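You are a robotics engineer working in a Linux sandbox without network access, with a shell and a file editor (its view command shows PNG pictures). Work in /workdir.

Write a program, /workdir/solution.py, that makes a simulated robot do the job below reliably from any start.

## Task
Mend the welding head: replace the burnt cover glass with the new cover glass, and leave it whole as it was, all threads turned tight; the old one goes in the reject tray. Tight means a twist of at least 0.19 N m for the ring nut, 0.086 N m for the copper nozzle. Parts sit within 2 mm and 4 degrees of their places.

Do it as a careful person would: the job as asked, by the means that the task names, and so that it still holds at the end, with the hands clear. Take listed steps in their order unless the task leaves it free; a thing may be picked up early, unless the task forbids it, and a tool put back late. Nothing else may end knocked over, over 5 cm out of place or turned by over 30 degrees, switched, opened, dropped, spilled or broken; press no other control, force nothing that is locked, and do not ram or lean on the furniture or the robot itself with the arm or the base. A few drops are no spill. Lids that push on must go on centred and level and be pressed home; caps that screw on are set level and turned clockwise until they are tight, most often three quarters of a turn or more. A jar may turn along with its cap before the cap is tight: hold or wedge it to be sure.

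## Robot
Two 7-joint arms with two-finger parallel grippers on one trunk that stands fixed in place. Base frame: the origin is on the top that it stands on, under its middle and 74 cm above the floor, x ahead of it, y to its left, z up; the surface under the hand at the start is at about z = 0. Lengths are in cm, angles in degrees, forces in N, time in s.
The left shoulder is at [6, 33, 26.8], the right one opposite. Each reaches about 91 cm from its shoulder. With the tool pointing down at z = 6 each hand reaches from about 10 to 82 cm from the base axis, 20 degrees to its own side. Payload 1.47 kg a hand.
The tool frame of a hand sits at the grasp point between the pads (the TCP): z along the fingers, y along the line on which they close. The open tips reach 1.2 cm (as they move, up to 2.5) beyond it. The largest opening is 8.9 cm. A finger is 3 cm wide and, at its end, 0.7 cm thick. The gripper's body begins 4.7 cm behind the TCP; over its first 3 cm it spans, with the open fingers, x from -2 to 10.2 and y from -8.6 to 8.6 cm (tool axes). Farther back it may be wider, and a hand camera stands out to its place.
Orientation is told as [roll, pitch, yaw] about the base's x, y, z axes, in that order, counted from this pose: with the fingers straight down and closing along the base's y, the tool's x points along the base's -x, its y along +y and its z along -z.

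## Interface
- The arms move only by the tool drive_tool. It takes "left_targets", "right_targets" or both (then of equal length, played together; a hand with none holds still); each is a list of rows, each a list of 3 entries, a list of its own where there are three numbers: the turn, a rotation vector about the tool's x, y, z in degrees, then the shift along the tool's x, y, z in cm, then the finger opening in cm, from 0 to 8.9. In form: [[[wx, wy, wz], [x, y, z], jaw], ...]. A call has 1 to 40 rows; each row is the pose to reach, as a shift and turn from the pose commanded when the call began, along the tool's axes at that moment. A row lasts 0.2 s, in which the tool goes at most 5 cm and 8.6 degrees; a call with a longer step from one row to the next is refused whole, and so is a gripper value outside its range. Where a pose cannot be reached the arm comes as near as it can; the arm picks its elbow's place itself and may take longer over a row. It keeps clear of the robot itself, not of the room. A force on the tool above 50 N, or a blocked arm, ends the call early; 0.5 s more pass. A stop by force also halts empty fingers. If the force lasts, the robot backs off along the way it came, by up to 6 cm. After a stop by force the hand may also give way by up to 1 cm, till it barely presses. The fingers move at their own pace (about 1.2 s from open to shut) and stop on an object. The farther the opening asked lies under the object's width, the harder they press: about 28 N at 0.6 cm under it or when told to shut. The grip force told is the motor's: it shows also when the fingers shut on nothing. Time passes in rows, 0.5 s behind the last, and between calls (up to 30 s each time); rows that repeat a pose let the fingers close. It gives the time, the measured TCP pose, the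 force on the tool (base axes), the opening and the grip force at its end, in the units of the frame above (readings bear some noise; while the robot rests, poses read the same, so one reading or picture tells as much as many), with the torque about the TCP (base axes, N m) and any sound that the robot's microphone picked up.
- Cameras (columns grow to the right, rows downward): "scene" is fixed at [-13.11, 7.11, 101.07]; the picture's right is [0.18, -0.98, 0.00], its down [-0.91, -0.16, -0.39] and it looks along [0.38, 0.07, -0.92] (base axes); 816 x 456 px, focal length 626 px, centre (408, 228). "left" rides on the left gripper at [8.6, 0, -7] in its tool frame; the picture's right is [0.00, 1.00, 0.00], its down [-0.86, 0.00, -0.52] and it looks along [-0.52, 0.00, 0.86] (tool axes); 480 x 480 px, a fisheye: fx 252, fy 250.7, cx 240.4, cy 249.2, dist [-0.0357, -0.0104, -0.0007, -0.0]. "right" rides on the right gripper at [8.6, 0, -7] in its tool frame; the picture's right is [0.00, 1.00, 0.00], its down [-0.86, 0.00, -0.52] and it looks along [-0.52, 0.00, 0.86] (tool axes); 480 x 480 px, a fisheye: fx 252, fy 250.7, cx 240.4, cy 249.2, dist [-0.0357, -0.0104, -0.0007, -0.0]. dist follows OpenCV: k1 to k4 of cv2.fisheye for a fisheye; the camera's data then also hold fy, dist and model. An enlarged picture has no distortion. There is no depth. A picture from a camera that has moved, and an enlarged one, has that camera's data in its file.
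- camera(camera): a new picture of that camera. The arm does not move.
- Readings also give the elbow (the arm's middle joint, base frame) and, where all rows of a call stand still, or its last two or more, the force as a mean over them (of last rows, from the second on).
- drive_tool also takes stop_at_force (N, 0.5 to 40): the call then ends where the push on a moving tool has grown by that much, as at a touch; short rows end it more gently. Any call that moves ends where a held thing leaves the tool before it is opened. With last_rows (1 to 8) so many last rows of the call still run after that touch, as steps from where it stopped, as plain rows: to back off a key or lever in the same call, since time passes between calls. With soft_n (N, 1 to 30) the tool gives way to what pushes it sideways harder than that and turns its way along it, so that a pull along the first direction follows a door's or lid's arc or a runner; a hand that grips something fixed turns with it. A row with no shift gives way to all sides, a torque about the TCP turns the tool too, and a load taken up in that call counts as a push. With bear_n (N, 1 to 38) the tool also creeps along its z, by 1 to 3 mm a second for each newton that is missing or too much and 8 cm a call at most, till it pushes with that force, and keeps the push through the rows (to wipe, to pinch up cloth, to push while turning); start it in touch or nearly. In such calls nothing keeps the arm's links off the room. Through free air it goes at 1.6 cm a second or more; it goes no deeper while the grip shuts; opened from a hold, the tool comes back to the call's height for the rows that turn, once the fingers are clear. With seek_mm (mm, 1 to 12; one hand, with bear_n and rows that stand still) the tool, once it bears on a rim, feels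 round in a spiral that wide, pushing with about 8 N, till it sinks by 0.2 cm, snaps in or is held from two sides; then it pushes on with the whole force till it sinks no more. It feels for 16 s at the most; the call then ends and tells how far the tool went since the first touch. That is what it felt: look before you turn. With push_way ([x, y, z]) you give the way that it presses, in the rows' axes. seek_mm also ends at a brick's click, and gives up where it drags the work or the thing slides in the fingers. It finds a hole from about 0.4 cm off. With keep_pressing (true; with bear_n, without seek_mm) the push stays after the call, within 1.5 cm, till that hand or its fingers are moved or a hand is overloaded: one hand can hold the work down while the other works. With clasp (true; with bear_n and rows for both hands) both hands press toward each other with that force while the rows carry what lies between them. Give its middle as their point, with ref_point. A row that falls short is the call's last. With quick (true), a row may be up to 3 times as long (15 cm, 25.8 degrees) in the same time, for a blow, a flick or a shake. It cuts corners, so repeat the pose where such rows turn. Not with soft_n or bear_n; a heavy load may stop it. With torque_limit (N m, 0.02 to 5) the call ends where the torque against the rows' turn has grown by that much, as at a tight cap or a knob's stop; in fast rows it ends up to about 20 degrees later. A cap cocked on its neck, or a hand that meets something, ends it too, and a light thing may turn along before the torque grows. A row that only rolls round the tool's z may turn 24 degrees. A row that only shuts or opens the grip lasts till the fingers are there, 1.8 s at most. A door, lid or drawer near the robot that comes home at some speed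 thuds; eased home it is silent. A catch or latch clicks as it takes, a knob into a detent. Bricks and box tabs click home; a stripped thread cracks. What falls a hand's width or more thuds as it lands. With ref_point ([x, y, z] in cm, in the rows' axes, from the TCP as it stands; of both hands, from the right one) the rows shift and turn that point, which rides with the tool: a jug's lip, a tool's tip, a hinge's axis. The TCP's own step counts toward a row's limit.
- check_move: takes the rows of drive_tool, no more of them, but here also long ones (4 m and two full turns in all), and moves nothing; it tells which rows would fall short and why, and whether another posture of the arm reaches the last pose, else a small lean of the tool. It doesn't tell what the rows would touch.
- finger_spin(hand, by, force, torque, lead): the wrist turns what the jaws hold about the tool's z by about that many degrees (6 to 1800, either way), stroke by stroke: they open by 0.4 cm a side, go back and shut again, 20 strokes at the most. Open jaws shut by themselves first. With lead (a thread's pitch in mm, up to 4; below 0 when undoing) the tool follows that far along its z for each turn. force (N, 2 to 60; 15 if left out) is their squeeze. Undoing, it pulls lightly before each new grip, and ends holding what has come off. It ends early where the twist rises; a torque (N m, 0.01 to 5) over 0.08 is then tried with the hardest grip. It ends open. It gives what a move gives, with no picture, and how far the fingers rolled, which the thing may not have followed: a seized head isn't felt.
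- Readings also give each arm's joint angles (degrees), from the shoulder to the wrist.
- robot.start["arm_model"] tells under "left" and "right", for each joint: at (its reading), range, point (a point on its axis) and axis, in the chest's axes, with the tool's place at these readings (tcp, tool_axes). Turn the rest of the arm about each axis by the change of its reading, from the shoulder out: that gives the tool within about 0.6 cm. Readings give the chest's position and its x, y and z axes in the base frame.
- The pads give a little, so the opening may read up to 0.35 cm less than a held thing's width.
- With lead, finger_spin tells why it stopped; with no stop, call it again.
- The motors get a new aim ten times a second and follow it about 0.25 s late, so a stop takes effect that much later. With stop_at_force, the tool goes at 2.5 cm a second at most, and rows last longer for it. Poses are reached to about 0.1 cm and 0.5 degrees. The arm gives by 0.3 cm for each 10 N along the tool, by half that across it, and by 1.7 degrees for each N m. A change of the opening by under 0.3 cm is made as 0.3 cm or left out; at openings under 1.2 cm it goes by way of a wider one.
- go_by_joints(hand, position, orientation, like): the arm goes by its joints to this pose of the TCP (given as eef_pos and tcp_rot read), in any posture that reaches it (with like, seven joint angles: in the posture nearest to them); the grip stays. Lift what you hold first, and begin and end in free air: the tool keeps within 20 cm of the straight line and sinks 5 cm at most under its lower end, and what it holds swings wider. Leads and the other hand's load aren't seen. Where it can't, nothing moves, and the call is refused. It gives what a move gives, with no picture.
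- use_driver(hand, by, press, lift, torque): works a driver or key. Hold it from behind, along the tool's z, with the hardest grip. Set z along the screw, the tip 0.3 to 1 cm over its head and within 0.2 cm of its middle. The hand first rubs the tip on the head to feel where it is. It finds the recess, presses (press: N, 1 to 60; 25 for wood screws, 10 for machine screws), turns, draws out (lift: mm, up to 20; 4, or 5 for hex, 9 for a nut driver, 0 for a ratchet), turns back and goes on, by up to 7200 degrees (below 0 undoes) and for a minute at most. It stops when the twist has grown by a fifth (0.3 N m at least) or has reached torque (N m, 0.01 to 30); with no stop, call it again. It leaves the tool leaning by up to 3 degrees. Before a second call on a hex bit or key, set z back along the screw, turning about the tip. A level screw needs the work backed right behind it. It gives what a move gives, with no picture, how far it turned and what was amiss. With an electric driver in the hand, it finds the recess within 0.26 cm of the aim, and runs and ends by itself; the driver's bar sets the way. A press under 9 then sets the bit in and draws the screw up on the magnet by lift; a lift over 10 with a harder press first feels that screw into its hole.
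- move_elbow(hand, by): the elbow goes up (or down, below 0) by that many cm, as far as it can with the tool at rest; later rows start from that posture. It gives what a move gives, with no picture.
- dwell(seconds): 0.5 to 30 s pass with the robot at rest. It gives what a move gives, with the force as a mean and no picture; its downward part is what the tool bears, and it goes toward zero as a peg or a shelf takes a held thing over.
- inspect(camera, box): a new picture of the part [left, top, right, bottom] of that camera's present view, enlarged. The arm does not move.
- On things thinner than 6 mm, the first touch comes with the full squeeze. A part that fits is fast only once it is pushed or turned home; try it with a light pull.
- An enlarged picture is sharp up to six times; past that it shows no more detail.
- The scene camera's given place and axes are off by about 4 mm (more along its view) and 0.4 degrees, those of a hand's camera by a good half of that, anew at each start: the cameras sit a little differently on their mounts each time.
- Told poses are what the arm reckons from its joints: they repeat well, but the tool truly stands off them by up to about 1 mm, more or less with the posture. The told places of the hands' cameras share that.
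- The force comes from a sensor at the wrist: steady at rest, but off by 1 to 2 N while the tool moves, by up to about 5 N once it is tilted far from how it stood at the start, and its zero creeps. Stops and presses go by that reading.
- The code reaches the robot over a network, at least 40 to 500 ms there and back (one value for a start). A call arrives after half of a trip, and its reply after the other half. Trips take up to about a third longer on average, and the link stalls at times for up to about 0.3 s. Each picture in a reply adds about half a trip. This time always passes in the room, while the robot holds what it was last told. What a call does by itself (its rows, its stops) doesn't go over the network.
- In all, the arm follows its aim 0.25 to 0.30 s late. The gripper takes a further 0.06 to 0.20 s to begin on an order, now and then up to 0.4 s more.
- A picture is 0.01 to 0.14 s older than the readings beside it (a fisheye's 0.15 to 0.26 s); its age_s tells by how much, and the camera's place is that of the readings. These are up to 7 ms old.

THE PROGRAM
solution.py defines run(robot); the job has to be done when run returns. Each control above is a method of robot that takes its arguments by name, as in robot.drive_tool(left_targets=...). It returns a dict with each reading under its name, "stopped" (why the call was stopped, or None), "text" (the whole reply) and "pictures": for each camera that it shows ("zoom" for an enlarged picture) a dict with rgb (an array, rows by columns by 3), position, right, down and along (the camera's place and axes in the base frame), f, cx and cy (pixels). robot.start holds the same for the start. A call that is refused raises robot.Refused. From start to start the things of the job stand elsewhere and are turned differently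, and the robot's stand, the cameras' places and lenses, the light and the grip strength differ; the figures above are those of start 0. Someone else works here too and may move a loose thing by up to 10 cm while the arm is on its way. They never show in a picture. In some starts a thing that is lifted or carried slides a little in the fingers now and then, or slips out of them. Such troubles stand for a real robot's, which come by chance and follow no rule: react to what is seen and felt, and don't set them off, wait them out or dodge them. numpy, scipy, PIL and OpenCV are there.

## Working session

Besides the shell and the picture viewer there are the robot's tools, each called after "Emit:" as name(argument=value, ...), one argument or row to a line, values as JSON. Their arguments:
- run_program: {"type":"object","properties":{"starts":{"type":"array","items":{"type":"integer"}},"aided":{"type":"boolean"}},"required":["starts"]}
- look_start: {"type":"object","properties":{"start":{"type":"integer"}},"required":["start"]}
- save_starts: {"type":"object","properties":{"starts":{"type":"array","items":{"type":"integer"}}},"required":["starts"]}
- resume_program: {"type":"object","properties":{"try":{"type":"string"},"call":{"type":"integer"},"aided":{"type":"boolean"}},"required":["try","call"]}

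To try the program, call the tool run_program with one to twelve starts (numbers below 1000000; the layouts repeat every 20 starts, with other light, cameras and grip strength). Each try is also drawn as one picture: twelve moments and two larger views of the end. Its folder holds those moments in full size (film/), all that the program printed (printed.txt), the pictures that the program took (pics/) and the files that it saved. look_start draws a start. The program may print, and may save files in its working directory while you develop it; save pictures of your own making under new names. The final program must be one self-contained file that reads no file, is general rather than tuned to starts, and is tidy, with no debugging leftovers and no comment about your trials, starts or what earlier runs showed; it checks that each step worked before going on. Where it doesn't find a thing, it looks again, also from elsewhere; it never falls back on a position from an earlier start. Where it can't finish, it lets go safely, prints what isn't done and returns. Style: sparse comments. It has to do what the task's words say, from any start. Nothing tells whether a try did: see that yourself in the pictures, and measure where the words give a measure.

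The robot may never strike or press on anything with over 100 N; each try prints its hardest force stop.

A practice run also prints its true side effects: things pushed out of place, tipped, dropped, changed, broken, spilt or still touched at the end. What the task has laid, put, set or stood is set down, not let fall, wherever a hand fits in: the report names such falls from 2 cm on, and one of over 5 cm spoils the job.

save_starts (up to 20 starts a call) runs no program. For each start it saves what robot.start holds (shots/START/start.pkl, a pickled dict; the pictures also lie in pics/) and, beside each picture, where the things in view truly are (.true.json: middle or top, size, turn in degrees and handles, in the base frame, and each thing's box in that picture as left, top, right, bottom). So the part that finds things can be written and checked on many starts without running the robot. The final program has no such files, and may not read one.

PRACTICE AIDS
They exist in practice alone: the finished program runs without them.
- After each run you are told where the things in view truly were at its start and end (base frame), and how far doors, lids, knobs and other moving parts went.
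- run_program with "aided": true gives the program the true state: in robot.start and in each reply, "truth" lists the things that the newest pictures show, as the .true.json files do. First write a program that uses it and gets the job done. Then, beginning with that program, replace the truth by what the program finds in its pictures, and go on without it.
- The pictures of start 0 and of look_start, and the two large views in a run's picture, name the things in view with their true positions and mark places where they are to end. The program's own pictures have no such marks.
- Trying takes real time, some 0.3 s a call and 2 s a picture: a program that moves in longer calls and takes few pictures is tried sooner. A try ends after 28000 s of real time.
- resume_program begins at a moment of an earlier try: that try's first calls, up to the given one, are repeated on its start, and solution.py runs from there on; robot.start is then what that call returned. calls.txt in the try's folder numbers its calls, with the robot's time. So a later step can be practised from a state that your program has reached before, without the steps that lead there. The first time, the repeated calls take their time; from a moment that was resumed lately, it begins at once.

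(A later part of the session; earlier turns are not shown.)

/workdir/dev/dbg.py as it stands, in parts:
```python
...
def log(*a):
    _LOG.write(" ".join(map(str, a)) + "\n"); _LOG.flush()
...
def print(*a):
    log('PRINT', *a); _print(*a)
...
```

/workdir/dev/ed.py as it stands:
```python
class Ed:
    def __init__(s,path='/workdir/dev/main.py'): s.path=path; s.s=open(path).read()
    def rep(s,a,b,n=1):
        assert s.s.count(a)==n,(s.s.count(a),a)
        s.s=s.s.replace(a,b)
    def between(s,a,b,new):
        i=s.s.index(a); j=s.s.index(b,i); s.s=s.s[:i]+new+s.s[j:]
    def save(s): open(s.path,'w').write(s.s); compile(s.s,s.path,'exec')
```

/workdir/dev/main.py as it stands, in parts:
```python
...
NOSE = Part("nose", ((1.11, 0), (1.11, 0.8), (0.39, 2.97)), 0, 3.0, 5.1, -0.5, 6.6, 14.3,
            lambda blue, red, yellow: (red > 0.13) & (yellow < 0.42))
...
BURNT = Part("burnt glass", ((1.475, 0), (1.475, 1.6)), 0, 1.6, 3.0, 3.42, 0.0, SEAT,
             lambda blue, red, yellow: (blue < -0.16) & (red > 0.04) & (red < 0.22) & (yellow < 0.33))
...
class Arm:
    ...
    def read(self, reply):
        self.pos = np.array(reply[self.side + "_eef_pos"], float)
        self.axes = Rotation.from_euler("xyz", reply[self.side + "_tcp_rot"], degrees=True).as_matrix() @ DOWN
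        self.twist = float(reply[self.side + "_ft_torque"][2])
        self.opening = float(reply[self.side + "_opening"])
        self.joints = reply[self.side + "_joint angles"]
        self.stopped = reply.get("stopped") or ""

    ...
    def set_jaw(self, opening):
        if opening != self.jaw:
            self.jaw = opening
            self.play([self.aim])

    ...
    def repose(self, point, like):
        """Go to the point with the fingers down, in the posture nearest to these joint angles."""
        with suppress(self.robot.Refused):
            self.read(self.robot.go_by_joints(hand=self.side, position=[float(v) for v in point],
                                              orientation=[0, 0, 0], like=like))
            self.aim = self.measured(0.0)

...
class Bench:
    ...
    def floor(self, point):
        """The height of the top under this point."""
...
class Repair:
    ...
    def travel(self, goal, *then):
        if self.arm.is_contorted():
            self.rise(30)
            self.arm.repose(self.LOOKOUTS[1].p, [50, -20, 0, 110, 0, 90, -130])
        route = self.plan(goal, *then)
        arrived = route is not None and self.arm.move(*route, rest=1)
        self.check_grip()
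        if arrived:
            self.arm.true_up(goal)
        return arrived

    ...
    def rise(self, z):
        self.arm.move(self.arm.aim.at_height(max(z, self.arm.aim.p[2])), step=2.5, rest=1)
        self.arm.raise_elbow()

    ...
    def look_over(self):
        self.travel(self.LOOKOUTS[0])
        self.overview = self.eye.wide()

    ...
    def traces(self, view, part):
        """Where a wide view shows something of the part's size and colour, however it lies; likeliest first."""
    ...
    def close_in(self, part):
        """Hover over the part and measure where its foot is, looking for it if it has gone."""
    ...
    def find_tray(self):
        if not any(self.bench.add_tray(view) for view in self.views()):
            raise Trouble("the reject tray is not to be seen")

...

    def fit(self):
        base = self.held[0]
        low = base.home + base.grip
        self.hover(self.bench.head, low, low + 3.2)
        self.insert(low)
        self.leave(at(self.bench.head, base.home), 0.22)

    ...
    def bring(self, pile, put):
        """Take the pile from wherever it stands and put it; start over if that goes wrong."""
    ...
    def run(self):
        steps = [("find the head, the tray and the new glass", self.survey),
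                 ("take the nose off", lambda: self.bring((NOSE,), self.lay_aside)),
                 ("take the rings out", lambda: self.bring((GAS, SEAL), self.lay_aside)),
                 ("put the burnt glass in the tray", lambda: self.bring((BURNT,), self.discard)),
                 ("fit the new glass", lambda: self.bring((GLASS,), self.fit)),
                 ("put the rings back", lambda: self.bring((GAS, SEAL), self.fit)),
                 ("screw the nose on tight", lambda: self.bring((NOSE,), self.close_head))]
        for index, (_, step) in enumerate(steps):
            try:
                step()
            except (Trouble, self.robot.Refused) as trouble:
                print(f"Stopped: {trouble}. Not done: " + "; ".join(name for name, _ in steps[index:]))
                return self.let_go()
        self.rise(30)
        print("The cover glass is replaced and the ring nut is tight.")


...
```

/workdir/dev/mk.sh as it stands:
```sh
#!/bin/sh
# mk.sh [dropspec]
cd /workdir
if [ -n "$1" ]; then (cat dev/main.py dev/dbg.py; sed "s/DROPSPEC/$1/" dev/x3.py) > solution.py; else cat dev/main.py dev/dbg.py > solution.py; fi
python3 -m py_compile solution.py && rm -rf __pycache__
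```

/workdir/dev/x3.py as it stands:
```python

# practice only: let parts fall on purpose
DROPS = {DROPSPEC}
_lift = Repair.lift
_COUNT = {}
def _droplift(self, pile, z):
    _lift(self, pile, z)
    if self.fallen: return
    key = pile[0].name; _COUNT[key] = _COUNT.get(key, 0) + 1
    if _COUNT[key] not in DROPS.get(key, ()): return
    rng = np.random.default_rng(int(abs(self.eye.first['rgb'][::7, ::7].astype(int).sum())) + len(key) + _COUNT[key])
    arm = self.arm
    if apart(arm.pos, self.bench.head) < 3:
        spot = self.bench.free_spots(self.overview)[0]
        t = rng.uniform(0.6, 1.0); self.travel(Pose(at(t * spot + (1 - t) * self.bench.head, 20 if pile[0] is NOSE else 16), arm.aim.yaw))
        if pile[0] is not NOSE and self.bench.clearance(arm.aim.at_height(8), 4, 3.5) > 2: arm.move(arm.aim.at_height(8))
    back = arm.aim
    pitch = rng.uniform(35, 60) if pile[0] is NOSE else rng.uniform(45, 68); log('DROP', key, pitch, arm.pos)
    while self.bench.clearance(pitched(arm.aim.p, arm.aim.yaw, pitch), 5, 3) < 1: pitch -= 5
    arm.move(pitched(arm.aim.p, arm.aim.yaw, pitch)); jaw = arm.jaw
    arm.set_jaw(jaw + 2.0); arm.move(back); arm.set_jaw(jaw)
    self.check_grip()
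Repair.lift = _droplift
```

Emit:
run_program(
  starts=[14,34,18,0,13,8],
  aided=true,
)

```text
start 14: the program ran to its end; ended at 527 s after 353 calls; force stops 0; side effects: none; picture: runs/048_start14/film.png
truly, at the start (base frame, cm): new cover glass middle [4.6, 10.3, 0.8], turned 76.0 degrees; nose cone middle [12.0, 20.0, 11.4], turned -90.0 degrees; spatter shield middle [12.0, 20.0, 13.9], turned -90.0 degrees; ring nut middle [12.0, 20.0, 9.0], turned -90.0 degrees; copper nozzle middle [12.0, 20.0, 15.8], turned -90.0 degrees; reject tray top [12.6, 0.5, 0.4], turned -90.0 degrees; leaflet middle [38.3, 17.9, 13.3], turned -94.0 degrees; bench bin middle [43.0, 78.0, 4.3], turned -93.0 degrees; bench bin middle [43.0, 62.0, 4.3], turned -90.0 degrees
truly, at the end (base frame, cm): nose cone middle [12.0, 20.0, 11.4], turned -105.0 degrees; spatter shield middle [12.0, 20.0, 13.9], turned -105.0 degrees; ring nut middle [12.0, 20.0, 9.0], turned -142.0 degrees; copper nozzle middle [12.0, 20.0, 15.8], turned -105.0 degrees; burnt cover glass middle [12.8, 0.7, 1.2], turned -45.0 degrees; reject tray top [12.6, 0.5, 0.4], turned -90.0 degrees; leaflet middle [38.3, 17.9, 13.3], turned -94.0 degrees; reject tray middle [12.6, 0.5, 1.3], turned -90.0 degrees
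Trying again: the burnt glass slipped out of the fingers
DROP moved to [-3.  9.  0.] call 211
The cover glass is replaced and the ring nut is tight.
t 527.0 calls 353

start 34: the program ran to its end; ended at 432 s after 381 calls; force stops 0; side effects: none; picture: runs/048_start34/film.png
truly, at the start (base frame, cm): new cover glass middle [4.6, 10.3, 0.8], turned 76.0 degrees; nose cone middle [12.0, 20.0, 11.4], turned -90.0 degrees; spatter shield middle [12.0, 20.0, 13.9], turned -90.0 degrees; ring nut middle [12.0, 20.0, 9.0], turned -90.0 degrees; copper nozzle middle [12.0, 20.0, 15.8], turned -90.0 degrees; reject tray top [12.6, 0.5, 0.4], turned -90.0 degrees; leaflet middle [38.3, 17.9, 13.3], turned -94.0 degrees; reject tray middle [12.6, 0.5, 1.3], turned -90.0 degrees
truly, at the end (base frame, cm): nose cone middle [12.0, 20.0, 11.4], turned -106.0 degrees; spatter shield middle [12.0, 20.0, 13.9], turned -106.0 degrees; ring nut middle [12.0, 20.0, 9.0], turned -130.0 degrees; copper nozzle middle [12.0, 20.0, 15.8], turned -106.0 degrees; burnt cover glass middle [12.8, 0.7, 1.2], turned 75.0 degrees; reject tray top [12.6, 0.5, 0.4], turned -90.0 degrees; leaflet middle [38.3, 17.9, 13.3], turned -94.0 degrees; reject tray middle [12.6, 0.5, 1.3], turned -90.0 degrees
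DROP moved to [-3.  9.  0.] call 167
The cover glass is replaced and the ring nut is tight.
t 432.3 calls 381

start 18: the program ran to its end; ended at 467 s after 303 calls; force stops 0; side effects: none; picture: runs/048_start18/film.png
truly, at the start (base frame, cm): new cover glass middle [3.5, -7.9, 0.8], turned -82.0 degrees; nose cone middle [17.0, 20.0, 11.4], turned -90.0 degrees; spatter shield middle [17.0, 20.0, 13.9], turned -90.0 degrees; ring nut middle [17.0, 20.0, 9.0], turned -90.0 degrees; copper nozzle middle [17.0, 20.0, 15.8], turned -90.0 degrees; reject tray top [27.8, -10.0, 0.4], turned -79.0 degrees; leaflet middle [41.2, 27.2, 13.3], turned -80.0 degrees; bench bin middle [48.0, 62.0, 4.3], turned -90.0 degrees; reject tray middle [27.8, -10.0, 1.3], turned -79.0 degrees
truly, at the end (base frame, cm): nose cone middle [17.0, 20.0, 11.4], turned -95.0 degrees; spatter shield middle [17.0, 20.0, 13.9], turned -95.0 degrees; ring nut middle [17.0, 20.0, 9.0], turned -50.0 degrees; copper nozzle middle [17.0, 20.0, 15.8], turned -95.0 degrees; burnt cover glass middle [28.0, -10.2, 1.2], turned -91.0 degrees; reject tray top [27.8, -9.9, 0.4], turned -79.0 degrees; leaflet middle [41.2, 27.2, 13.3], turned -80.0 degrees; reject tray middle [27.8, -9.9, 1.3], turned -79.0 degrees
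Trying again: the nose slipped out of the fingers
DROP moved to [-3. -9.  0.] call 173
The cover glass is replaced and the ring nut is tight.
t 467.0 calls 303

start 0: the program ran to its end; ended at 341 s after 251 calls; force stops 0; side effects: none; picture: runs/048_start0/film.png
truly, at the start (base frame, cm): new cover glass middle [27.6, -2.0, 0.8], turned -42.0 degrees; nose cone middle [22.0, 20.0, 11.4], turned -90.0 degrees; spatter shield middle [22.0, 20.0, 13.9], turned -90.0 degrees; ring nut middle [22.0, 20.0, 9.0], turned -90.0 degrees; copper nozzle middle [22.0, 20.0, 15.8], turned -90.0 degrees; reject tray top [16.8, -1.2, 0.4], turned -73.0 degrees; leaflet middle [44.4, 20.9, 13.3], turned -82.0 degrees; bench bin middle [53.0, 62.0, 4.3], turned -90.0 degrees; reject tray middle [16.8, -1.2, 1.3], turned -73.0 degrees
truly, at the end (base frame, cm): new cover glass middle [22.0, 20.0, 7.7], turned -43.0 degrees; nose cone middle [21.9, 20.0, 11.4], turned -90.0 degrees; spatter shield middle [21.9, 20.0, 13.9], turned -90.0 degrees; ring nut middle [22.0, 20.0, 9.0], turned -119.0 degrees; copper nozzle middle [21.9, 20.0, 15.8], turned -90.0 degrees; burnt cover glass middle [16.8, -1.4, 1.2], turned -45.0 degrees; reject tray top [16.8, -1.2, 0.4], turned -73.0 degrees; leaflet middle [44.4, 20.9, 13.3], turned -82.0 degrees; reject tray middle [16.8, -1.2, 1.3], turned -73.0 degrees
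DROP moved to [ -4. -10.   0.] call 139
The cover glass is replaced and the ring nut is tight.
t 340.6 calls 251

start 13: the program ran to its end; ended at 326 s after 250 calls; force stops 0; side effects: none; picture: runs/048_start13/film.png
truly, at the start (base frame, cm): new cover glass middle [23.2, 10.2, 0.8], turned -129.0 degrees; nose cone middle [27.0, 20.0, 11.4], turned -90.0 degrees; spatter shield middle [27.0, 20.0, 13.9], turned -90.0 degrees; ring nut middle [27.0, 20.0, 9.0], turned -90.0 degrees; copper nozzle middle [27.0, 20.0, 15.8], turned -90.0 degrees; reject tray top [31.9, -1.4, 0.4], turned -116.0 degrees; leaflet middle [51.4, 11.7, 13.3], turned -85.0 degrees; reject tray middle [31.9, -1.4, 1.3], turned -116.0 degrees; bench bin middle [58.0, 62.0, 4.3], turned -90.0 degrees
truly, at the end (base frame, cm): nose cone middle [26.9, 20.0, 11.4], turned -91.0 degrees; spatter shield middle [26.9, 20.0, 13.9], turned -91.0 degrees; ring nut middle [27.0, 20.0, 9.0], turned -115.0 degrees; copper nozzle middle [26.9, 20.0, 15.8], turned -91.0 degrees; burnt cover glass middle [32.0, -1.4, 1.2], turned -120.0 degrees; reject tray top [31.9, -1.4, 0.4], turned -116.0 degrees; leaflet middle [51.4, 11.7, 13.3], turned -85.0 degrees; reject tray middle [31.9, -1.4, 1.3], turned -116.0 degrees
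DROP moved to [-3.  9.  0.] call 137
The cover glass is replaced and the ring nut is tight.
t 325.9 calls 250

start 8: the program ran to its end; ended at 321 s after 249 calls; force stops 0; side effects: none; picture: runs/048_start8/film.png
truly, at the start (base frame, cm): new cover glass middle [19.5, 7.0, 0.8], turned 64.0 degrees; nose cone middle [27.0, 25.0, 11.4], turned -90.0 degrees; spatter shield middle [27.0, 25.0, 13.9], turned -90.0 degrees; ring nut middle [27.0, 25.0, 9.0], turned -90.0 degrees; copper nozzle middle [27.0, 25.0, 15.8], turned -90.0 degrees; reject tray top [30.7, 2.8, 0.4], turned -36.0 degrees; leaflet middle [52.9, 18.0, 13.3], turned -99.0 degrees; reject tray middle [30.7, 2.8, 1.3], turned -36.0 degrees; bench bin middle [58.0, 67.0, 4.3], turned -90.0 degrees
truly, at the end (base frame, cm): new cover glass middle [27.0, 25.0, 7.7], turned 96.0 degrees; nose cone middle [27.1, 25.0, 11.4], turned -90.0 degrees; spatter shield middle [27.1, 25.0, 13.9], turned -90.0 degrees; ring nut middle [27.0, 25.0, 9.0], turned -117.0 degrees; copper nozzle middle [27.1, 25.0, 15.8], turned -90.0 degrees; burnt cover glass middle [30.8, 2.7, 1.2], turned -90.0 degrees; reject tray top [30.8, 2.9, 0.4], turned -36.0 degrees; leaflet middle [52.9, 18.0, 13.3], turned -99.0 degrees; reject tray middle [30.8, 2.9, 1.3], turned -36.0 degrees
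DROP moved to [1. 8. 0.] call 137
The cover glass is replaced and the ring nut is tight.
t 320.7 calls 249
```

```bash
cd /workdir && grep -c "go_by_joints" runs/04[78]_*/log.txt | tr '\n' ' '; echo; grep -c "move_elbow" runs/04[78]_*/log.txt | tr '\n' ' '; echo; python3 - <<'E'
import re,glob,numpy as np
for r in ('047','048'):
  for f in sorted(glob.glob(f'/workdir/runs/{r}_start*/log.txt')):
    js=[[int(v) for v in m.split(',')] for m in re.findall(r' J=\[([-\d, ]*)\]',open(f).read())][3:]
    js=np.array(js); print(f.split('/')[-2], 'j1',js[:,0].min(),js[:,0].max(),'j2',js[:,1].min(),js[:,1].max(),'j3',js[:,2].min(),js[:,2].max(),'j5',js[:,4].min(),js[:,4].max(), 'last', js[-1][:5])
E
```

```text
runs/047_start0/log.txt:1 runs/047_start1/log.txt:2 runs/047_start10/log.txt:2 runs/047_start12/log.txt:1 runs/047_start13/log.txt:1 runs/047_start14/log.txt:1 runs/047_start17/log.txt:2 runs/047_start18/log.txt:1 runs/047_start3/log.txt:2 runs/047_start4/log.txt:1 runs/047_start5/log.txt:2 runs/047_start8/log.txt:1 runs/048_start0/log.txt:1 runs/048_start13/log.txt:1 runs/048_start14/log.txt:1 runs/048_start18/log.txt:1 runs/048_start34/log.txt:1 runs/048_start8/log.txt:1 
runs/047_start0/log.txt:0 runs/047_start1/log.txt:3 runs/047_start10/log.txt:6 runs/047_start12/log.txt:4 runs/047_start13/log.txt:0 runs/047_start14/log.txt:0 runs/047_start17/log.txt:2 runs/047_start18/log.txt:0 runs/047_start3/log.txt:3 runs/047_start4/log.txt:0 runs/047_start5/log.txt:2 runs/047_start8/log.txt:0 runs/048_start0/log.txt:0 runs/048_start13/log.txt:1 runs/048_start14/log.txt:3 runs/048_start18/log.txt:0 runs/048_start34/log.txt:1 runs/048_start8/log.txt:0 
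047_start0 j1 14 110 j2 -53 27 j3 -26 58 j5 -18 40 last [ 14  -3  58 107   3]
047_start1 j1 30 121 j2 -100 13 j3 -83 17 j5 -72 4 last [ 63   0   0 105   0]
047_start10 j1 31 175 j2 -116 11 j3 -108 32 j5 -90 17 last [ 40  -4  28 109   2]
047_start12 j1 -55 64 j2 -28 67 j3 8 132 j5 -68 14 last [ 50  34  33  63 -18]
047_start13 j1 30 69 j2 -30 31 j3 6 36 j5 -28 11 last [ 44  21  31  81 -10]
047_start14 j1 22 59 j2 -54 30 j3 10 82 j5 -44 19 last [ 22  23  82 134 -31]
047_start17 j1 -80 57 j2 -55 43 j3 11 168 j5 -41 95 last [ 34  21  49  86 -16]
047_start18 j1 30 146 j2 -57 34 j3 -74 62 j5 -46 54 last [126  20 -58  90  17]
047_start3 j1 3 136 j2 -89 23 j3 -129 39 j5 -68 28 last [ 53   0  11 105   0]
047_start4 j1 -4 62 j2 -21 46 j3 11 55 j5 -39 11 last [ 43  37  46  62 -26]
047_start5 j1 30 139 j2 -102 28 j3 -104 27 j5 -76 33 last [ 81   0 -17 105   0]
047_start8 j1 -58 63 j2 -41 50 j3 9 120 j5 -45 53 last [ 41  39  51  62 -29]
048_start0 j1 32 160 j2 -53 36 j3 -78 37 j5 -44 34 last [105  18 -39  87  11]
048_start13 j1 -42 62 j2 -30 59 j3 8 128 j5 -60 18 last [ 35  24  43  81 -16]
048_start14 j1 -9 80 j2 -53 47 j3 -66 94 j5 -57 48 last [71 11 15 92 -3]
048_start18 j1 33 147 j2 -59 34 j3 -74 61 j5 -49 54 last [127  22 -60  89  19]
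048_start34 j1 22 56 j2 -54 46 j3 15 81 j5 -50 23 last [ 40   5  43 103   2]
048_start8 j1 24 64 j2 -23 42 j3 8 50 j5 -31 13 last [ 48  34  35  63 -19]
```

```bash
cd /workdir && for s in 1 5 17; do L=$(grep -n "go_by_joints" runs/047_start$s/log.txt | sed -n 2p | cut -d: -f1); echo "== $s"; sed -n "$((L-6)),$((L+2))p" runs/047_start$s/log.txt | cut -c1-200; done
```

```text
== 1
        * copper nozzle [27.0, 10.0, 15.8] tilt 0 yaw -90.0
        * reject tray [33.3, -10.7, 1.3] tilt 0 yaw -154.0
> survey ()
    [1] t=5.5 n=34 p=[16.5, 66.23, 41.92] rpy=[0.0, 0.0, 0.0] F=[0.3, 0.0, 0.2] T=0.0 o=8.88 g=0.1 J=[70, -86, -21, 96, -65, 156, -176] left hand out of reach, approached as far as the arm can: row 20
    [2] go_by_joints [-144.9, -39.0, 44.1, 105.2, 26.8, 103.7, 78.7]
    [3] t=16.0 n=15 p=[-26.22, 60.09, 42.04] rpy=[0.3, 0.1, -0.1] F=[0.1, 0.1, 0.2] T=0.0 o=8.88 g=0.0 J=[-155, -9, 13, 95, 2, 94, 38] 
    [4] go_by_joints [-168.9, -9.8, 25.2, 94.7, 4.3, 93.9, 36.2]
    [5] t=19.2 n=6 p=[25.0, 0.02, 38.57] rpy=[0.0, 0.0, 0.0] F=[0.2, 0.1, -0.3] T=0.0 o=8.88 g=0.1 J=[59, -18, 1, 109, 0, 89, -120] 
> find_head ()
== 5
        * copper nozzle [27.0, 10.0, 15.8] tilt 0 yaw -90.0
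        * reject tray [26.4, -18.7, 1.3] tilt 0 yaw -56.0
> survey ()
    [1] t=5.5 n=35 p=[12.74, 64.73, 42.05] rpy=[0.0, 0.0, 0.2] F=[-0.1, -0.3, 0.2] T=0.0 o=8.88 g=0.0 J=[63, -86, -20, 98, -59, 157, -175] left hand out of reach, approached as far as the arm can: row
    [2] go_by_joints [-159.5, -49.5, 42.2, 107.2, 32.7, 110.3, 63.5]
    [3] t=15.9 n=15 p=[-26.21, 59.86, 41.87] rpy=[0.4, -0.3, 0.1] F=[0.1, 0.1, 0.1] T=0.0 o=8.88 g=0.0 J=[-154, -9, 12, 95, 2, 94, 38] 
    [4] go_by_joints [-153.7, -9.0, 11.9, 95.0, 1.8, 93.9, 38.3]
    [5] t=19.4 n=6 p=[24.98, -0.0, 41.93] rpy=[0.0, 0.0, -0.1] F=[0.0, 0.0, 0.1] T=0.0 o=8.88 g=0.1 J=[55, -16, 4, 102, 1, 94, -121] 
> find_head ()
== 17
        * copper nozzle [22.0, 20.0, 15.8] tilt 0 yaw -90.0
        * reject tray [24.4, -9.4, 1.3] tilt 0 yaw 125.0
> survey ()
    [1] t=4.3 n=29 p=[9.62, 62.93, 41.97] rpy=[-0.1, -0.1, 0.0] F=[0.0, -0.1, 0.0] T=0.0 o=8.88 g=0.0 J=[58, -87, -18, 101, -53, 157, -174] left hand out of reach, approached as far as the arm can: ro
    [2] go_by_joints [-159.6, -50.7, 38.0, 110.9, 30.7, 110.3, 58.2]
    [3] t=14.2 n=13 p=[-26.06, 60.06, 42.15] rpy=[-0.2, 0.3, -0.1] F=[-0.1, 0.0, 0.2] T=0.0 o=8.88 g=0.1 J=[-153, -9, 12, 95, 2, 94, 39] 
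    [4] go_by_joints [-152.8, -8.7, 11.3, 94.3, 1.8, 94.4, 38.4]
    [5] t=18.0 n=7 p=[24.92, -0.03, 36.33] rpy=[-0.1, 0.0, -0.2] F=[-0.1, 0.2, 0.0] T=0.01 o=8.88 g=0.1 J=[36, -20, 20, 113, 6, 86, -126] 
> find_head ()
```

```bash
cd /workdir && python3 - <<'E'
exec(open('dev/ed.py').read())
e=Ed()
e.rep("""            self.rise(30)
            self.arm.repose(self.LOOKOUTS[1].p, [50, -20, 0, 110, 0, 90, -130])
""","""            self.rise(30)
            if self.arm.pos[2] > 25:
                self.arm.repose(self.LOOKOUTS[1].p, [50, -20, 0, 110, 0, 90, -130])
""")
e.rep("""    def fit(self):
""","""    def check_tray(self):
        \"\"\"The burnt glass or the tray may have been moved meanwhile.\"\"\"
        self.arm.set_jaw(BURNT.width + 1.2)
        self.look_over()
        self.find_tray()
        seen = any(self.bench.floor(spot) == TRAY_FLOOR for spot in self.traces(self.overview, BURNT))
        if not seen and self.bench.floor(self.close_in(BURNT)) != TRAY_FLOOR:
            self.bring((BURNT,), self.discard)

    def fit(self):
""")
e.rep("""lambda: self.bring((NOSE,), self.close_head))]""","""lambda: self.bring((NOSE,), self.close_head)),
                 ("see that the burnt glass is still in the tray", self.check_tray)]""")
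e.save()
E
cat dev/C.py | head -30; sh dev/mk.sh
```

```text
import sys,re,glob,numpy as np
for d in sorted(glob.glob(f'/workdir/runs/{sys.argv[1]}_*')):
    L=open(d+'/log.txt').read().split('\n'); st={}; head=None; T=[]; F=[]; snd=set(); tight=False
    for l in L:
        m=re.match(r'\s*\* (.*?) (\[.*\]) tilt (\S+)',l)
        if m:
            st[m.group(1)]=(np.array(eval(m.group(2))),float(m.group(3)))
            if head is None and m.group(1)=='ring nut': head=st['ring nut'][0][:2]
        if '> tighten_nut' in l: tight=True
        m=re.search(r'F=(\[.*?\]) T=(\S+)',l)
        if m:
            F.append(np.linalg.norm(eval(m.group(1))))
            if tight: T.append(float(m.group(2)))
        m=re.search(r'(sound|heard|thud|crack|click)[^/]*',l)
        if m: snd.add(m.group(0)[:50])
    want={'new cover glass':7.7,'gas ring':8.7,'seal ring':9.7,'ring nut':9.0,'nose cone':11.4,'copper nozzle':15.8}
    out=[f"{k.split()[0]} {np.hypot(*(st[k][0][:2]-head)):.2f}/{st[k][0][2]-z:+.1f}/{st[k][1]:.0f}" for k,z in want.items() if k in st]
    print(d[-8:],' '.join(out),'T',max(T,default=0),'F',round(max(F),1),snd or '', 'seeks',sum('seek' in l or 'felt' in l or 'first touch' in l for l in L))
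```

Emit:
run_program(
  starts=[20,21,22,23,26,29,30,31,35,36,38,39],
  aided=true,
)

```text
start 20: the program ran to its end; ended at 363 s after 248 calls; force stops 0; side effects: none; picture: runs/049_start20/film.png
truly, at the start (base frame, cm): new cover glass middle [27.6, -2.0, 0.8], turned -42.0 degrees; nose cone middle [22.0, 20.0, 11.4], turned -90.0 degrees; spatter shield middle [22.0, 20.0, 13.9], turned -90.0 degrees; ring nut middle [22.0, 20.0, 9.0], turned -90.0 degrees; copper nozzle middle [22.0, 20.0, 15.8], turned -90.0 degrees; reject tray top [16.8, -1.2, 0.4], turned -73.0 degrees; leaflet middle [44.4, 20.9, 13.3], turned -82.0 degrees; bench bin middle [53.0, 62.0, 4.3], turned -90.0 degrees
truly, at the end (base frame, cm): new cover glass middle [22.0, 20.0, 7.7], turned -44.0 degrees; nose cone middle [22.0, 20.0, 11.4], turned -90.0 degrees; spatter shield middle [22.0, 20.0, 13.9], turned -90.0 degrees; ring nut middle [22.0, 20.0, 9.0], turned -116.0 degrees; copper nozzle middle [22.0, 20.0, 15.8], turned -90.0 degrees; burnt cover glass middle [16.7, -0.9, 1.2], turned -47.0 degrees; reject tray top [16.8, -1.2, 0.4], turned -73.0 degrees; reject tray middle [16.8, -1.2, 1.3], turned -73.0 degrees; leaflet middle [44.4, 20.9, 13.3], turned -82.0 degrees
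Trying again: the new glass does not go home
The cover glass is replaced and the ring nut is tight.
t 363.2 calls 248

start 21: the program ran to its end; ended at 300 s after 221 calls; force stops 0; side effects: none; picture: runs/049_start21/film.png
truly, at the start (base frame, cm): new cover glass middle [17.8, -18.8, 0.8], turned 64.0 degrees; nose cone middle [27.0, 10.0, 11.4], turned -90.0 degrees; spatter shield middle [27.0, 10.0, 13.9], turned -90.0 degrees; ring nut middle [27.0, 10.0, 9.0], turned -90.0 degrees; copper nozzle middle [27.0, 10.0, 15.8], turned -90.0 degrees; reject tray top [33.3, -10.7, 0.4], turned -154.0 degrees; leaflet middle [53.9, 11.2, 13.3], turned -97.0 degrees; reject tray middle [33.3, -10.7, 1.3], turned -154.0 degrees
truly, at the end (base frame, cm): new cover glass middle [27.0, 10.0, 7.7], turned 74.0 degrees; nose cone middle [27.0, 10.0, 11.4], turned -90.0 degrees; spatter shield middle [27.0, 10.0, 13.9], turned -90.0 degrees; ring nut middle [27.0, 10.0, 9.0], turned -116.0 degrees; copper nozzle middle [27.0, 10.0, 15.8], turned -90.0 degrees; burnt cover glass middle [33.2, -10.6, 1.2], turned -67.0 degrees; reject tray top [33.3, -10.6, 0.4], turned -154.0 degrees; reject tray middle [33.3, -10.6, 1.3], turned -154.0 degrees; leaflet middle [53.9, 11.2, 13.3], turned -97.0 degrees
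The cover glass is replaced and the ring nut is tight.
t 299.6 calls 221

start 22: the program ran to its end; ended at 385 s after 239 calls; force stops 0; side effects: none; picture: runs/049_start22/film.png
truly, at the start (base frame, cm): new cover glass middle [12.1, 0.9, 0.8], turned 85.0 degrees; nose cone middle [27.0, 25.0, 11.4], turned -90.0 degrees; spatter shield middle [27.0, 25.0, 13.9], turned -90.0 degrees; ring nut middle [27.0, 25.0, 9.0], turned -90.0 degrees; copper nozzle middle [27.0, 25.0, 15.8], turned -90.0 degrees; reject tray top [21.6, 7.5, 0.4], turned -84.0 degrees; leaflet middle [51.1, 30.2, 13.3], turned -71.0 degrees; reject tray middle [21.6, 7.5, 1.3], turned -84.0 degrees
truly, at the end (base frame, cm): new cover glass middle [27.0, 25.0, 7.7], turned -96.0 degrees; nose cone middle [27.0, 25.0, 11.4], turned -91.0 degrees; spatter shield middle [27.0, 25.0, 13.9], turned -91.0 degrees; ring nut middle [27.0, 25.0, 9.0], turned -118.0 degrees; copper nozzle middle [27.0, 25.0, 15.8], turned -91.0 degrees; burnt cover glass middle [21.6, 7.4, 1.2], turned -98.0 degrees; reject tray top [21.6, 7.5, 0.4], turned -84.0 degrees; reject tray middle [21.6, 7.5, 1.3], turned -84.0 degrees
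The cover glass is replaced and the ring nut is tight.
t 385.2 calls 239

start 23: the program ran to its end; ended at 364 s after 220 calls; force stops 0; side effects: none; picture: runs/049_start23/film.png
truly, at the start (base frame, cm): new cover glass middle [32.3, -8.3, 0.8], turned -50.0 degrees; nose cone middle [27.0, 10.0, 11.4], turned -90.0 degrees; spatter shield middle [27.0, 10.0, 13.9], turned -90.0 degrees; ring nut middle [27.0, 10.0, 9.0], turned -90.0 degrees; copper nozzle middle [27.0, 10.0, 15.8], turned -90.0 degrees; reject tray top [13.9, 3.6, 0.4], turned 126.0 degrees; leaflet middle [53.7, 14.1, 13.3], turned -103.0 degrees
truly, at the end (base frame, cm): new cover glass middle [27.0, 10.0, 7.7], turned -6.0 degrees; nose cone middle [27.0, 10.0, 11.4], turned -92.0 degrees; spatter shield middle [27.0, 10.0, 13.9], turned -92.0 degrees; ring nut middle [27.0, 10.0, 9.0], turned -117.0 degrees; copper nozzle middle [27.0, 10.0, 15.8], turned -92.0 degrees; burnt cover glass middle [14.0, 3.5, 1.2], turned 119.0 degrees; reject tray top [14.0, 3.6, 0.4], turned 126.0 degrees; reject tray middle [14.0, 3.6, 1.3], turned 126.0 degrees; leaflet middle [53.7, 14.1, 13.3], turned -103.0 degrees
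The cover glass is replaced and the ring nut is tight.
t 363.9 calls 220

start 26: the program ran to its end; ended at 295 s after 224 calls; force stops 0; side effects: none; picture: runs/049_start26/film.png
truly, at the start (base frame, cm): new cover glass middle [32.1, -13.7, 0.8], turned -53.0 degrees; nose cone middle [27.0, 10.0, 11.4], turned -90.0 degrees; spatter shield middle [27.0, 10.0, 13.9], turned -90.0 degrees; ring nut middle [27.0, 10.0, 9.0], turned -90.0 degrees; copper nozzle middle [27.0, 10.0, 15.8], turned -90.0 degrees; reject tray top [17.9, -12.1, 0.4], turned -80.0 degrees; leaflet middle [51.9, 5.0, 13.3], turned -100.0 degrees; reject tray middle [17.9, -12.1, 1.3], turned -80.0 degrees
truly, at the end (base frame, cm): new cover glass middle [27.0, 10.0, 7.7], turned -46.0 degrees; nose cone middle [27.0, 10.0, 11.4], turned -91.0 degrees; spatter shield middle [27.0, 10.0, 13.9], turned -91.0 degrees; ring nut middle [27.0, 10.0, 9.0], turned -115.0 degrees; copper nozzle middle [27.0, 10.0, 15.8], turned -91.0 degrees; burnt cover glass middle [18.0, -12.1, 1.2], turned -91.0 degrees; reject tray top [17.9, -12.1, 0.4], turned -80.0 degrees; reject tray middle [17.9, -12.1, 1.3], turned -80.0 degrees; leaflet middle [51.9, 5.0, 13.3], turned -100.0 degrees
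The cover glass is replaced and the ring nut is tight.
t 294.6 calls 224

start 29: the program ran to its end; ended at 342 s after 223 calls; force stops 0; side effects: none; picture: runs/049_start29/film.png
truly, at the start (base frame, cm): new cover glass middle [33.6, -9.4, 0.8], turned 35.0 degrees; nose cone middle [27.0, 10.0, 11.4], turned -90.0 degrees; spatter shield middle [27.0, 10.0, 13.9], turned -90.0 degrees; ring nut middle [27.0, 10.0, 9.0], turned -90.0 degrees; copper nozzle middle [27.0, 10.0, 15.8], turned -90.0 degrees; reject tray top [17.1, -13.3, 0.4], turned -123.0 degrees; leaflet middle [53.3, -2.3, 13.3], turned -86.0 degrees
truly, at the end (base frame, cm): new cover glass middle [27.0, 10.0, 7.7], turned 36.0 degrees; nose cone middle [27.0, 10.0, 11.4], turned -90.0 degrees; spatter shield middle [27.0, 10.0, 13.9], turned -90.0 degrees; ring nut middle [27.0, 10.0, 9.0], turned -118.0 degrees; copper nozzle middle [27.0, 10.0, 15.8], turned -90.0 degrees; burnt cover glass middle [17.2, -13.3, 1.2], turned -89.0 degrees; reject tray top [17.1, -13.3, 0.4], turned -123.0 degrees; reject tray middle [17.1, -13.3, 1.3], turned -123.0 degrees; leaflet middle [53.3, -2.3, 13.3], turned -86.0 degrees
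The cover glass is replaced and the ring nut is tight.
t 341.6 calls 223

start 30: the program ran to its end; ended at 499 s after 408 calls; force stops 0; side effects: none; picture: runs/049_start30/film.png
truly, at the start (base frame, cm): new cover glass middle [29.9, -11.0, 0.8], turned -23.0 degrees; nose cone middle [22.0, 10.0, 11.4], turned -90.0 degrees; spatter shield middle [22.0, 10.0, 13.9], turned -90.0 degrees; ring nut middle [22.0, 10.0, 9.0], turned -90.0 degrees; copper nozzle middle [22.0, 10.0, 15.8], turned -90.0 degrees; reject tray top [13.7, -17.8, 0.4], turned -72.0 degrees; leaflet middle [48.5, 17.2, 13.3], turned -103.0 degrees; reject tray middle [13.7, -17.8, 1.3], turned -72.0 degrees; bench bin middle [53.0, 52.0, 4.3], turned -90.0 degrees
truly, at the end (base frame, cm): new cover glass middle [22.0, 10.0, 7.7], turned -15.0 degrees; nose cone middle [22.0, 10.0, 11.4], turned -90.0 degrees; spatter shield middle [22.0, 10.0, 13.9], turned -90.0 degrees; ring nut middle [22.0, 10.0, 9.0], turned -116.0 degrees; copper nozzle middle [22.0, 10.0, 15.8], turned -90.0 degrees; burnt cover glass middle [13.6, -17.7, 1.2], turned -78.0 degrees; reject tray top [13.7, -17.8, 0.4], turned -72.0 degrees; leaflet middle [48.5, 17.2, 13.3], turned -103.0 degrees; reject tray middle [13.7, -17.8, 1.3], turned -72.0 degrees
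Trying again: the gas ring slipped out of the fingers
The cover glass is replaced and the ring nut is tight.
t 499.2 calls 408

start 31: the program ran to its end; ended at 440 s after 250 calls; force stops 0; side effects: none; picture: runs/049_start31/film.png
truly, at the start (base frame, cm): new cover glass middle [29.4, -2.0, 0.8], turned 177.0 degrees; nose cone middle [27.0, 10.0, 11.4], turned -90.0 degrees; spatter shield middle [27.0, 10.0, 13.9], turned -90.0 degrees; ring nut middle [27.0, 10.0, 9.0], turned -90.0 degrees; copper nozzle middle [27.0, 10.0, 15.8], turned -90.0 degrees; reject tray top [17.9, -12.7, 0.4], turned 73.0 degrees; leaflet middle [51.3, 10.5, 13.3], turned -102.0 degrees
truly, at the end (base frame, cm): new cover glass middle [29.4, -2.0, 0.8], turned 177.0 degrees; gas ring middle [19.8, 2.5, 0.8], turned 112.0 degrees; seal ring middle [37.1, -28.2, 0.8], turned -112.0 degrees; spatter shield middle [29.0, -16.0, 6.3], turned -90.0 degrees; ring nut middle [29.0, -16.0, 2.3], turned -123.0 degrees; copper nozzle middle [29.0, -16.0, 8.1], turned -90.0 degrees; burnt cover glass middle [27.0, 10.0, 7.7], turned -89.0 degrees; reject tray top [17.9, -12.7, 0.4], turned 73.0 degrees; reject tray middle [17.9, -12.7, 1.3], turned 73.0 degrees; leaflet middle [51.3, 10.5, 13.3], turned -102.0 degrees
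Trying again: the gas ring slipped out of the fingers
Trying again: the gas ring slipped out of the fingers
Stopped: there is no room to turn the gas ring over. Not done: take the rings out; put the burnt glass in the tray; fit the new glass; put the rings back; screw the nose on tight; see that the burnt glass is still in the tray
t 440.1 calls 250

start 35: the program ran to its end; ended at 291 s after 219 calls; force stops 0; side effects: none; picture: runs/049_start35/film.png
truly, at the start (base frame, cm): new cover glass middle [15.2, -8.7, 0.8], turned -114.0 degrees; nose cone middle [27.0, 10.0, 11.4], turned -90.0 degrees; spatter shield middle [27.0, 10.0, 13.9], turned -90.0 degrees; ring nut middle [27.0, 10.0, 9.0], turned -90.0 degrees; copper nozzle middle [27.0, 10.0, 15.8], turned -90.0 degrees; reject tray top [30.2, -9.7, 0.4], turned 36.0 degrees; leaflet middle [56.7, 9.0, 13.3], turned -88.0 degrees; reject tray middle [30.2, -9.7, 1.3], turned 36.0 degrees
truly, at the end (base frame, cm): new cover glass middle [27.0, 10.0, 7.7], turned -114.0 degrees; nose cone middle [27.0, 10.0, 11.4], turned -91.0 degrees; spatter shield middle [27.0, 10.0, 13.9], turned -91.0 degrees; ring nut middle [27.0, 10.0, 9.0], turned -116.0 degrees; copper nozzle middle [27.0, 10.0, 15.8], turned -91.0 degrees; burnt cover glass middle [30.4, -9.8, 1.2], turned -90.0 degrees; reject tray top [30.2, -9.7, 0.4], turned 36.0 degrees; reject tray middle [30.2, -9.7, 1.3], turned 36.0 degrees; leaflet middle [56.7, 9.0, 13.3], turned -88.0 degrees
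The cover glass is replaced and the ring nut is tight.
t 290.9 calls 219

start 36: the program ran to its end; ended at 345 s after 219 calls; force stops 0; side effects: none; picture: runs/049_start36/film.png
truly, at the start (base frame, cm): new cover glass middle [16.0, -10.6, 0.8], turned 113.0 degrees; nose cone middle [32.0, 15.0, 11.4], turned -90.0 degrees; spatter shield middle [32.0, 15.0, 13.9], turned -90.0 degrees; ring nut middle [32.0, 15.0, 9.0], turned -90.0 degrees; copper nozzle middle [32.0, 15.0, 15.8], turned -90.0 degrees; reject tray top [37.0, -3.9, 0.4], turned -125.0 degrees; leaflet middle [58.8, 12.4, 13.3], turned -91.0 degrees; reject tray middle [37.0, -3.9, 1.3], turned -125.0 degrees
truly, at the end (base frame, cm): new cover glass middle [32.0, 15.0, 7.7], turned 112.0 degrees; nose cone middle [32.0, 15.0, 11.4], turned -90.0 degrees; spatter shield middle [32.0, 15.0, 13.9], turned -90.0 degrees; ring nut middle [32.0, 15.0, 9.0], turned -116.0 degrees; copper nozzle middle [32.0, 15.0, 15.8], turned -90.0 degrees; burnt cover glass middle [37.2, -3.8, 1.2], turned -90.0 degrees; reject tray top [37.0, -3.8, 0.4], turned -125.0 degrees; reject tray middle [37.0, -3.8, 1.3], turned -125.0 degrees; leaflet middle [58.8, 12.4, 13.3], turned -91.0 degrees
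The cover glass is replaced and the ring nut is tight.
t 344.6 calls 219

start 38: the program ran to its end; ended at 379 s after 257 calls; force stops 0; side effects: none; picture: runs/049_start38/film.png
truly, at the start (base frame, cm): new cover glass middle [3.5, -7.9, 0.8], turned -82.0 degrees; nose cone middle [17.0, 20.0, 11.4], turned -90.0 degrees; spatter shield middle [17.0, 20.0, 13.9], turned -90.0 degrees; ring nut middle [17.0, 20.0, 9.0], turned -90.0 degrees; copper nozzle middle [17.0, 20.0, 15.8], turned -90.0 degrees; reject tray top [27.8, -10.0, 0.4], turned -79.0 degrees; leaflet middle [41.2, 27.1, 13.3], turned -80.0 degrees; bench bin middle [48.0, 62.0, 4.3], turned -90.0 degrees; reject tray middle [27.8, -10.0, 1.3], turned -79.0 degrees
truly, at the end (base frame, cm): new cover glass middle [17.0, 20.0, 7.7], turned -157.0 degrees; nose cone middle [17.0, 20.0, 11.4], turned -91.0 degrees; spatter shield middle [17.0, 20.0, 13.9], turned -91.0 degrees; ring nut middle [17.0, 20.0, 9.0], turned -49.0 degrees; copper nozzle middle [17.0, 20.0, 15.8], turned -91.0 degrees; burnt cover glass middle [27.6, -10.2, 1.2], turned -92.0 degrees; reject tray top [27.8, -10.0, 0.4], turned -79.0 degrees; reject tray middle [27.8, -10.0, 1.3], turned -79.0 degrees; leaflet middle [41.2, 27.1, 13.3], turned -80.0 degrees
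The cover glass is replaced and the ring nut is tight.
t 378.6 calls 257

start 39: the program ran to its end; ended at 385 s after 292 calls; force stops 0; side effects: none; picture: runs/049_start39/film.png
truly, at the start (base frame, cm): new cover glass middle [37.2, -2.9, 0.8], turned -74.0 degrees; nose cone middle [32.0, 20.0, 11.4], turned -90.0 degrees; spatter shield middle [32.0, 20.0, 13.9], turned -90.0 degrees; ring nut middle [32.0, 20.0, 9.0], turned -90.0 degrees; copper nozzle middle [32.0, 20.0, 15.8], turned -90.0 degrees; reject tray top [38.6, -13.3, 0.4], turned -97.0 degrees; leaflet middle [54.8, 23.2, 13.3], turned -100.0 degrees; reject tray middle [38.6, -13.3, 1.3], turned -97.0 degrees
truly, at the end (base frame, cm): new cover glass middle [32.0, 20.0, 7.7], turned 15.0 degrees; nose cone middle [32.1, 20.0, 11.4], turned 6.0 degrees; spatter shield middle [32.1, 20.0, 13.9], turned 6.0 degrees; ring nut middle [32.0, 20.0, 9.0], turned -9.0 degrees; copper nozzle middle [32.1, 20.0, 15.8], turned 6.0 degrees; burnt cover glass middle [38.3, -13.3, 1.2], turned -98.0 degrees; reject tray top [38.6, -13.3, 0.4], turned -97.0 degrees; reject tray middle [38.6, -13.3, 1.3], turned -97.0 degrees
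Trying again: the gas ring slipped out of the fingers
Trying again: the nose slipped out of the fingers
The cover glass is replaced and the ring nut is tight.
t 384.5 calls 292
```

```bash
cd /workdir && python3 dev/C.py 049; for s in 30 31 39; do L=$(grep -n "PRINT Trying" runs/049_start$s/log.txt | head -1 | cut -d: -f1); echo "== $s"; sed -n "$((L-9)),$((L))p" runs/049_start$s/log.txt | cut -c1-230; done
```

```text
_start20 new 0.00/+0.0/0 gas 0.00/+0.0/0 seal 0.00/+0.0/0 ring 0.00/+0.0/0 nose 0.00/+0.0/0 copper 0.00/+0.0/0 T 0.3 F 5.5  seeks 2
_start21 new 0.00/+0.0/0 gas 0.00/+0.0/0 seal 0.00/+0.0/0 ring 0.00/+0.0/0 nose 0.00/+0.0/0 copper 0.00/+0.0/0 T 0.28 F 3.5  seeks 0
_start22 new 0.00/+0.0/0 gas 0.00/+0.0/0 seal 0.00/+0.0/0 ring 0.00/+0.0/0 nose 0.00/+0.0/0 copper 0.00/+0.0/0 T 0.33 F 9.1  seeks 1
_start23 new 0.00/+0.0/0 gas 0.00/+0.0/0 seal 0.00/+0.0/0 ring 0.00/+0.0/0 nose 0.00/+0.0/0 copper 0.00/+0.0/0 T 0.3 F 4.4  seeks 0
_start26 new 0.00/+0.0/0 gas 0.00/+0.0/0 seal 0.10/+0.0/0 ring 0.00/+0.0/0 nose 0.00/+0.0/0 copper 0.00/+0.0/0 T 0.28 F 4.9  seeks 1
_start29 new 0.00/+0.0/0 gas 0.00/+0.0/0 seal 0.00/+0.0/0 ring 0.00/+0.0/0 nose 0.00/+0.0/0 copper 0.00/+0.0/0 T 0.32 F 3.2  seeks 0
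_start30 new 0.00/+0.0/0 gas 0.10/+0.0/0 seal 0.10/+0.0/0 ring 0.00/+0.0/0 nose 0.00/+0.0/0 copper 0.00/+0.0/0 T 0.31 F 4.3  seeks 2
_start31 new 12.24/-6.9/0 gas 10.40/-7.9/0 seal 39.51/-8.9/0 ring 26.08/-6.7/0 nose 26.08/-7.6/0 copper 26.08/-7.7/0 T 0 F 3.3  seeks 0
_start35 new 0.00/+0.0/0 gas 0.00/+0.0/0 seal 0.00/+0.0/0 ring 0.00/+0.0/0 nose 0.00/+0.0/0 copper 0.00/+0.0/0 T 0.28 F 3.1  seeks 0
_start36 new 0.00/+0.0/0 gas 0.00/+0.0/0 seal 0.00/+0.0/0 ring 0.00/+0.0/0 nose 0.00/+0.0/0 copper 0.00/+0.0/0 T 0.31 F 3.3  seeks 0
_start38 new 0.00/+0.0/0 gas 0.10/+0.0/0 seal 0.00/+0.0/0 ring 0.00/+0.0/0 nose 0.00/+0.0/0 copper 0.00/+0.0/0 T 0.31 F 5.3  seeks 0
_start39 new 0.00/+0.0/0 gas 0.10/+0.0/0 seal 0.10/+0.0/0 ring 0.00/+0.0/0 nose 0.10/+0.0/0 copper 0.10/+0.0/0 T 0.33 F 4.1  seeks 0
== 30
    [226] t=220.4 n=4 p=[25.03, -23.97, 9.07] rpy=[-0.2, -0.2, 0.0] F=[-0.3, 0.1, -0.3] T=0.0 o=3.0 g=22.0 J=[59, -55, -44, 175, -42, 58, -125] 
        * gas ring [25.1, -23.9, 6.7] tilt 0 yaw -90.0
        * seal ring [25.1, -23.9, 7.6] tilt 0 yaw -90.0
> fit ()
> hover ([21.99  9.92 14.3 ], 11.10, 14.30)
    [228] t=222.6 n=13 p=[23.42, -6.03, 15.83] rpy=[-0.4, -0.3, 0.0] F=[-0.4, 0.2, 0.7] T=0.0 o=2.32 g=0.1 J=[87, -27, -29, 152, -16, 54, -109] stopped in row 7 (right hand): the held thing left the tool; the commanded pose is now
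        * gas ring [25.0, -9.1, 0.8] tilt 0 yaw -52.0
        * seal ring [23.1, -2.8, 0.8] tilt 180 yaw 126.0
> lose ((gas ring, seal ring))
PRINT Trying again: the gas ring slipped out of the fingers
== 31
> pick ((gas ring, seal ring), [27.01  9.93  8.5 ])
    [91] t=134.1 n=1 p=[27.07, 9.92, 14.67] rpy=[0.1, -0.1, 0.2] F=[-0.2, -0.3, -0.3] T=0.01 o=4.17 g=0.0 J=[60, 7, 4, 122, -1, 50, -116] 
    [92] t=136.3 n=7 p=[27.07, 9.9, 11.16] rpy=[0.1, -0.1, 0.2] F=[-0.4, -0.2, -0.1] T=0.0 o=4.17 g=0.1 J=[60, 11, 4, 125, -1, 45, -116] 
    [93] t=138.2 n=1 p=[27.07, 9.9, 11.16] rpy=[0.1, -0.1, 0.2] F=[-0.4, -0.3, 0.0] T=0.0 o=3.01 g=21.7 J=[60, 11, 4, 125, -1, 45, -116] 
        * gas ring [27.0, 9.9, 8.7] tilt 0 yaw -91.0
    [94] t=139.6 n=4 p=[27.0, 9.9, 16.98] rpy=[-0.1, -0.2, 0.2] F=[-0.3, -0.5, -0.4] T=0.0 o=2.34 g=0.0 J=[59, 5, 5, 121, -1, 54, -116] stopped in row 4 (right hand): the held thing left the tool; the commanded pose is now the mea
        * gas ring [27.0, 10.0, 8.7] tilt 0 yaw -87.0
        * seal ring [26.8, 9.4, 10.3] tilt 0 yaw -87.0
> lose ((gas ring, seal ring))
PRINT Trying again: the gas ring slipped out of the fingers
== 39
< close_in  = [32.02 19.93  9.5 ]
> pick ((gas ring, seal ring), [32.02 19.93  8.5 ])
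    [90] t=111.7 n=1 p=[32.03, 19.96, 14.58] rpy=[-0.2, 0.0, -0.1] F=[-0.4, 0.0, 0.1] T=0.0 o=4.15 g=0.0 J=[24, 39, 52, 92, -33, 66, -96] 
    [91] t=113.7 n=7 p=[32.07, 20.02, 11.09] rpy=[-0.2, 0.0, -0.2] F=[-0.2, -0.1, 0.2] T=0.0 o=4.15 g=0.1 J=[25, 41, 50, 94, -35, 62, -95] 
    [92] t=115.7 n=1 p=[32.08, 20.03, 11.11] rpy=[-0.1, 0.0, -0.2] F=[-0.1, 0.0, 0.3] T=0.0 o=2.99 g=27.4 J=[25, 41, 50, 94, -35, 62, -95] 
        * gas ring [32.0, 20.0, 8.7] tilt 0 yaw -89.0
    [93] t=116.9 n=4 p=[32.07, 19.98, 16.92] rpy=[0.0, 0.0, -0.2] F=[-0.3, 0.0, -0.1] T=0.0 o=2.01 g=0.0 J=[24, 37, 53, 91, -31, 68, -97] stopped in row 4 (right hand): the held thing left the tool; the commanded pose is now the m
        * gas ring [32.0, 20.1, 8.7] tilt 0 yaw -89.0
> lose ((gas ring, seal ring))
PRINT Trying again: the gas ring slipped out of the fingers
```

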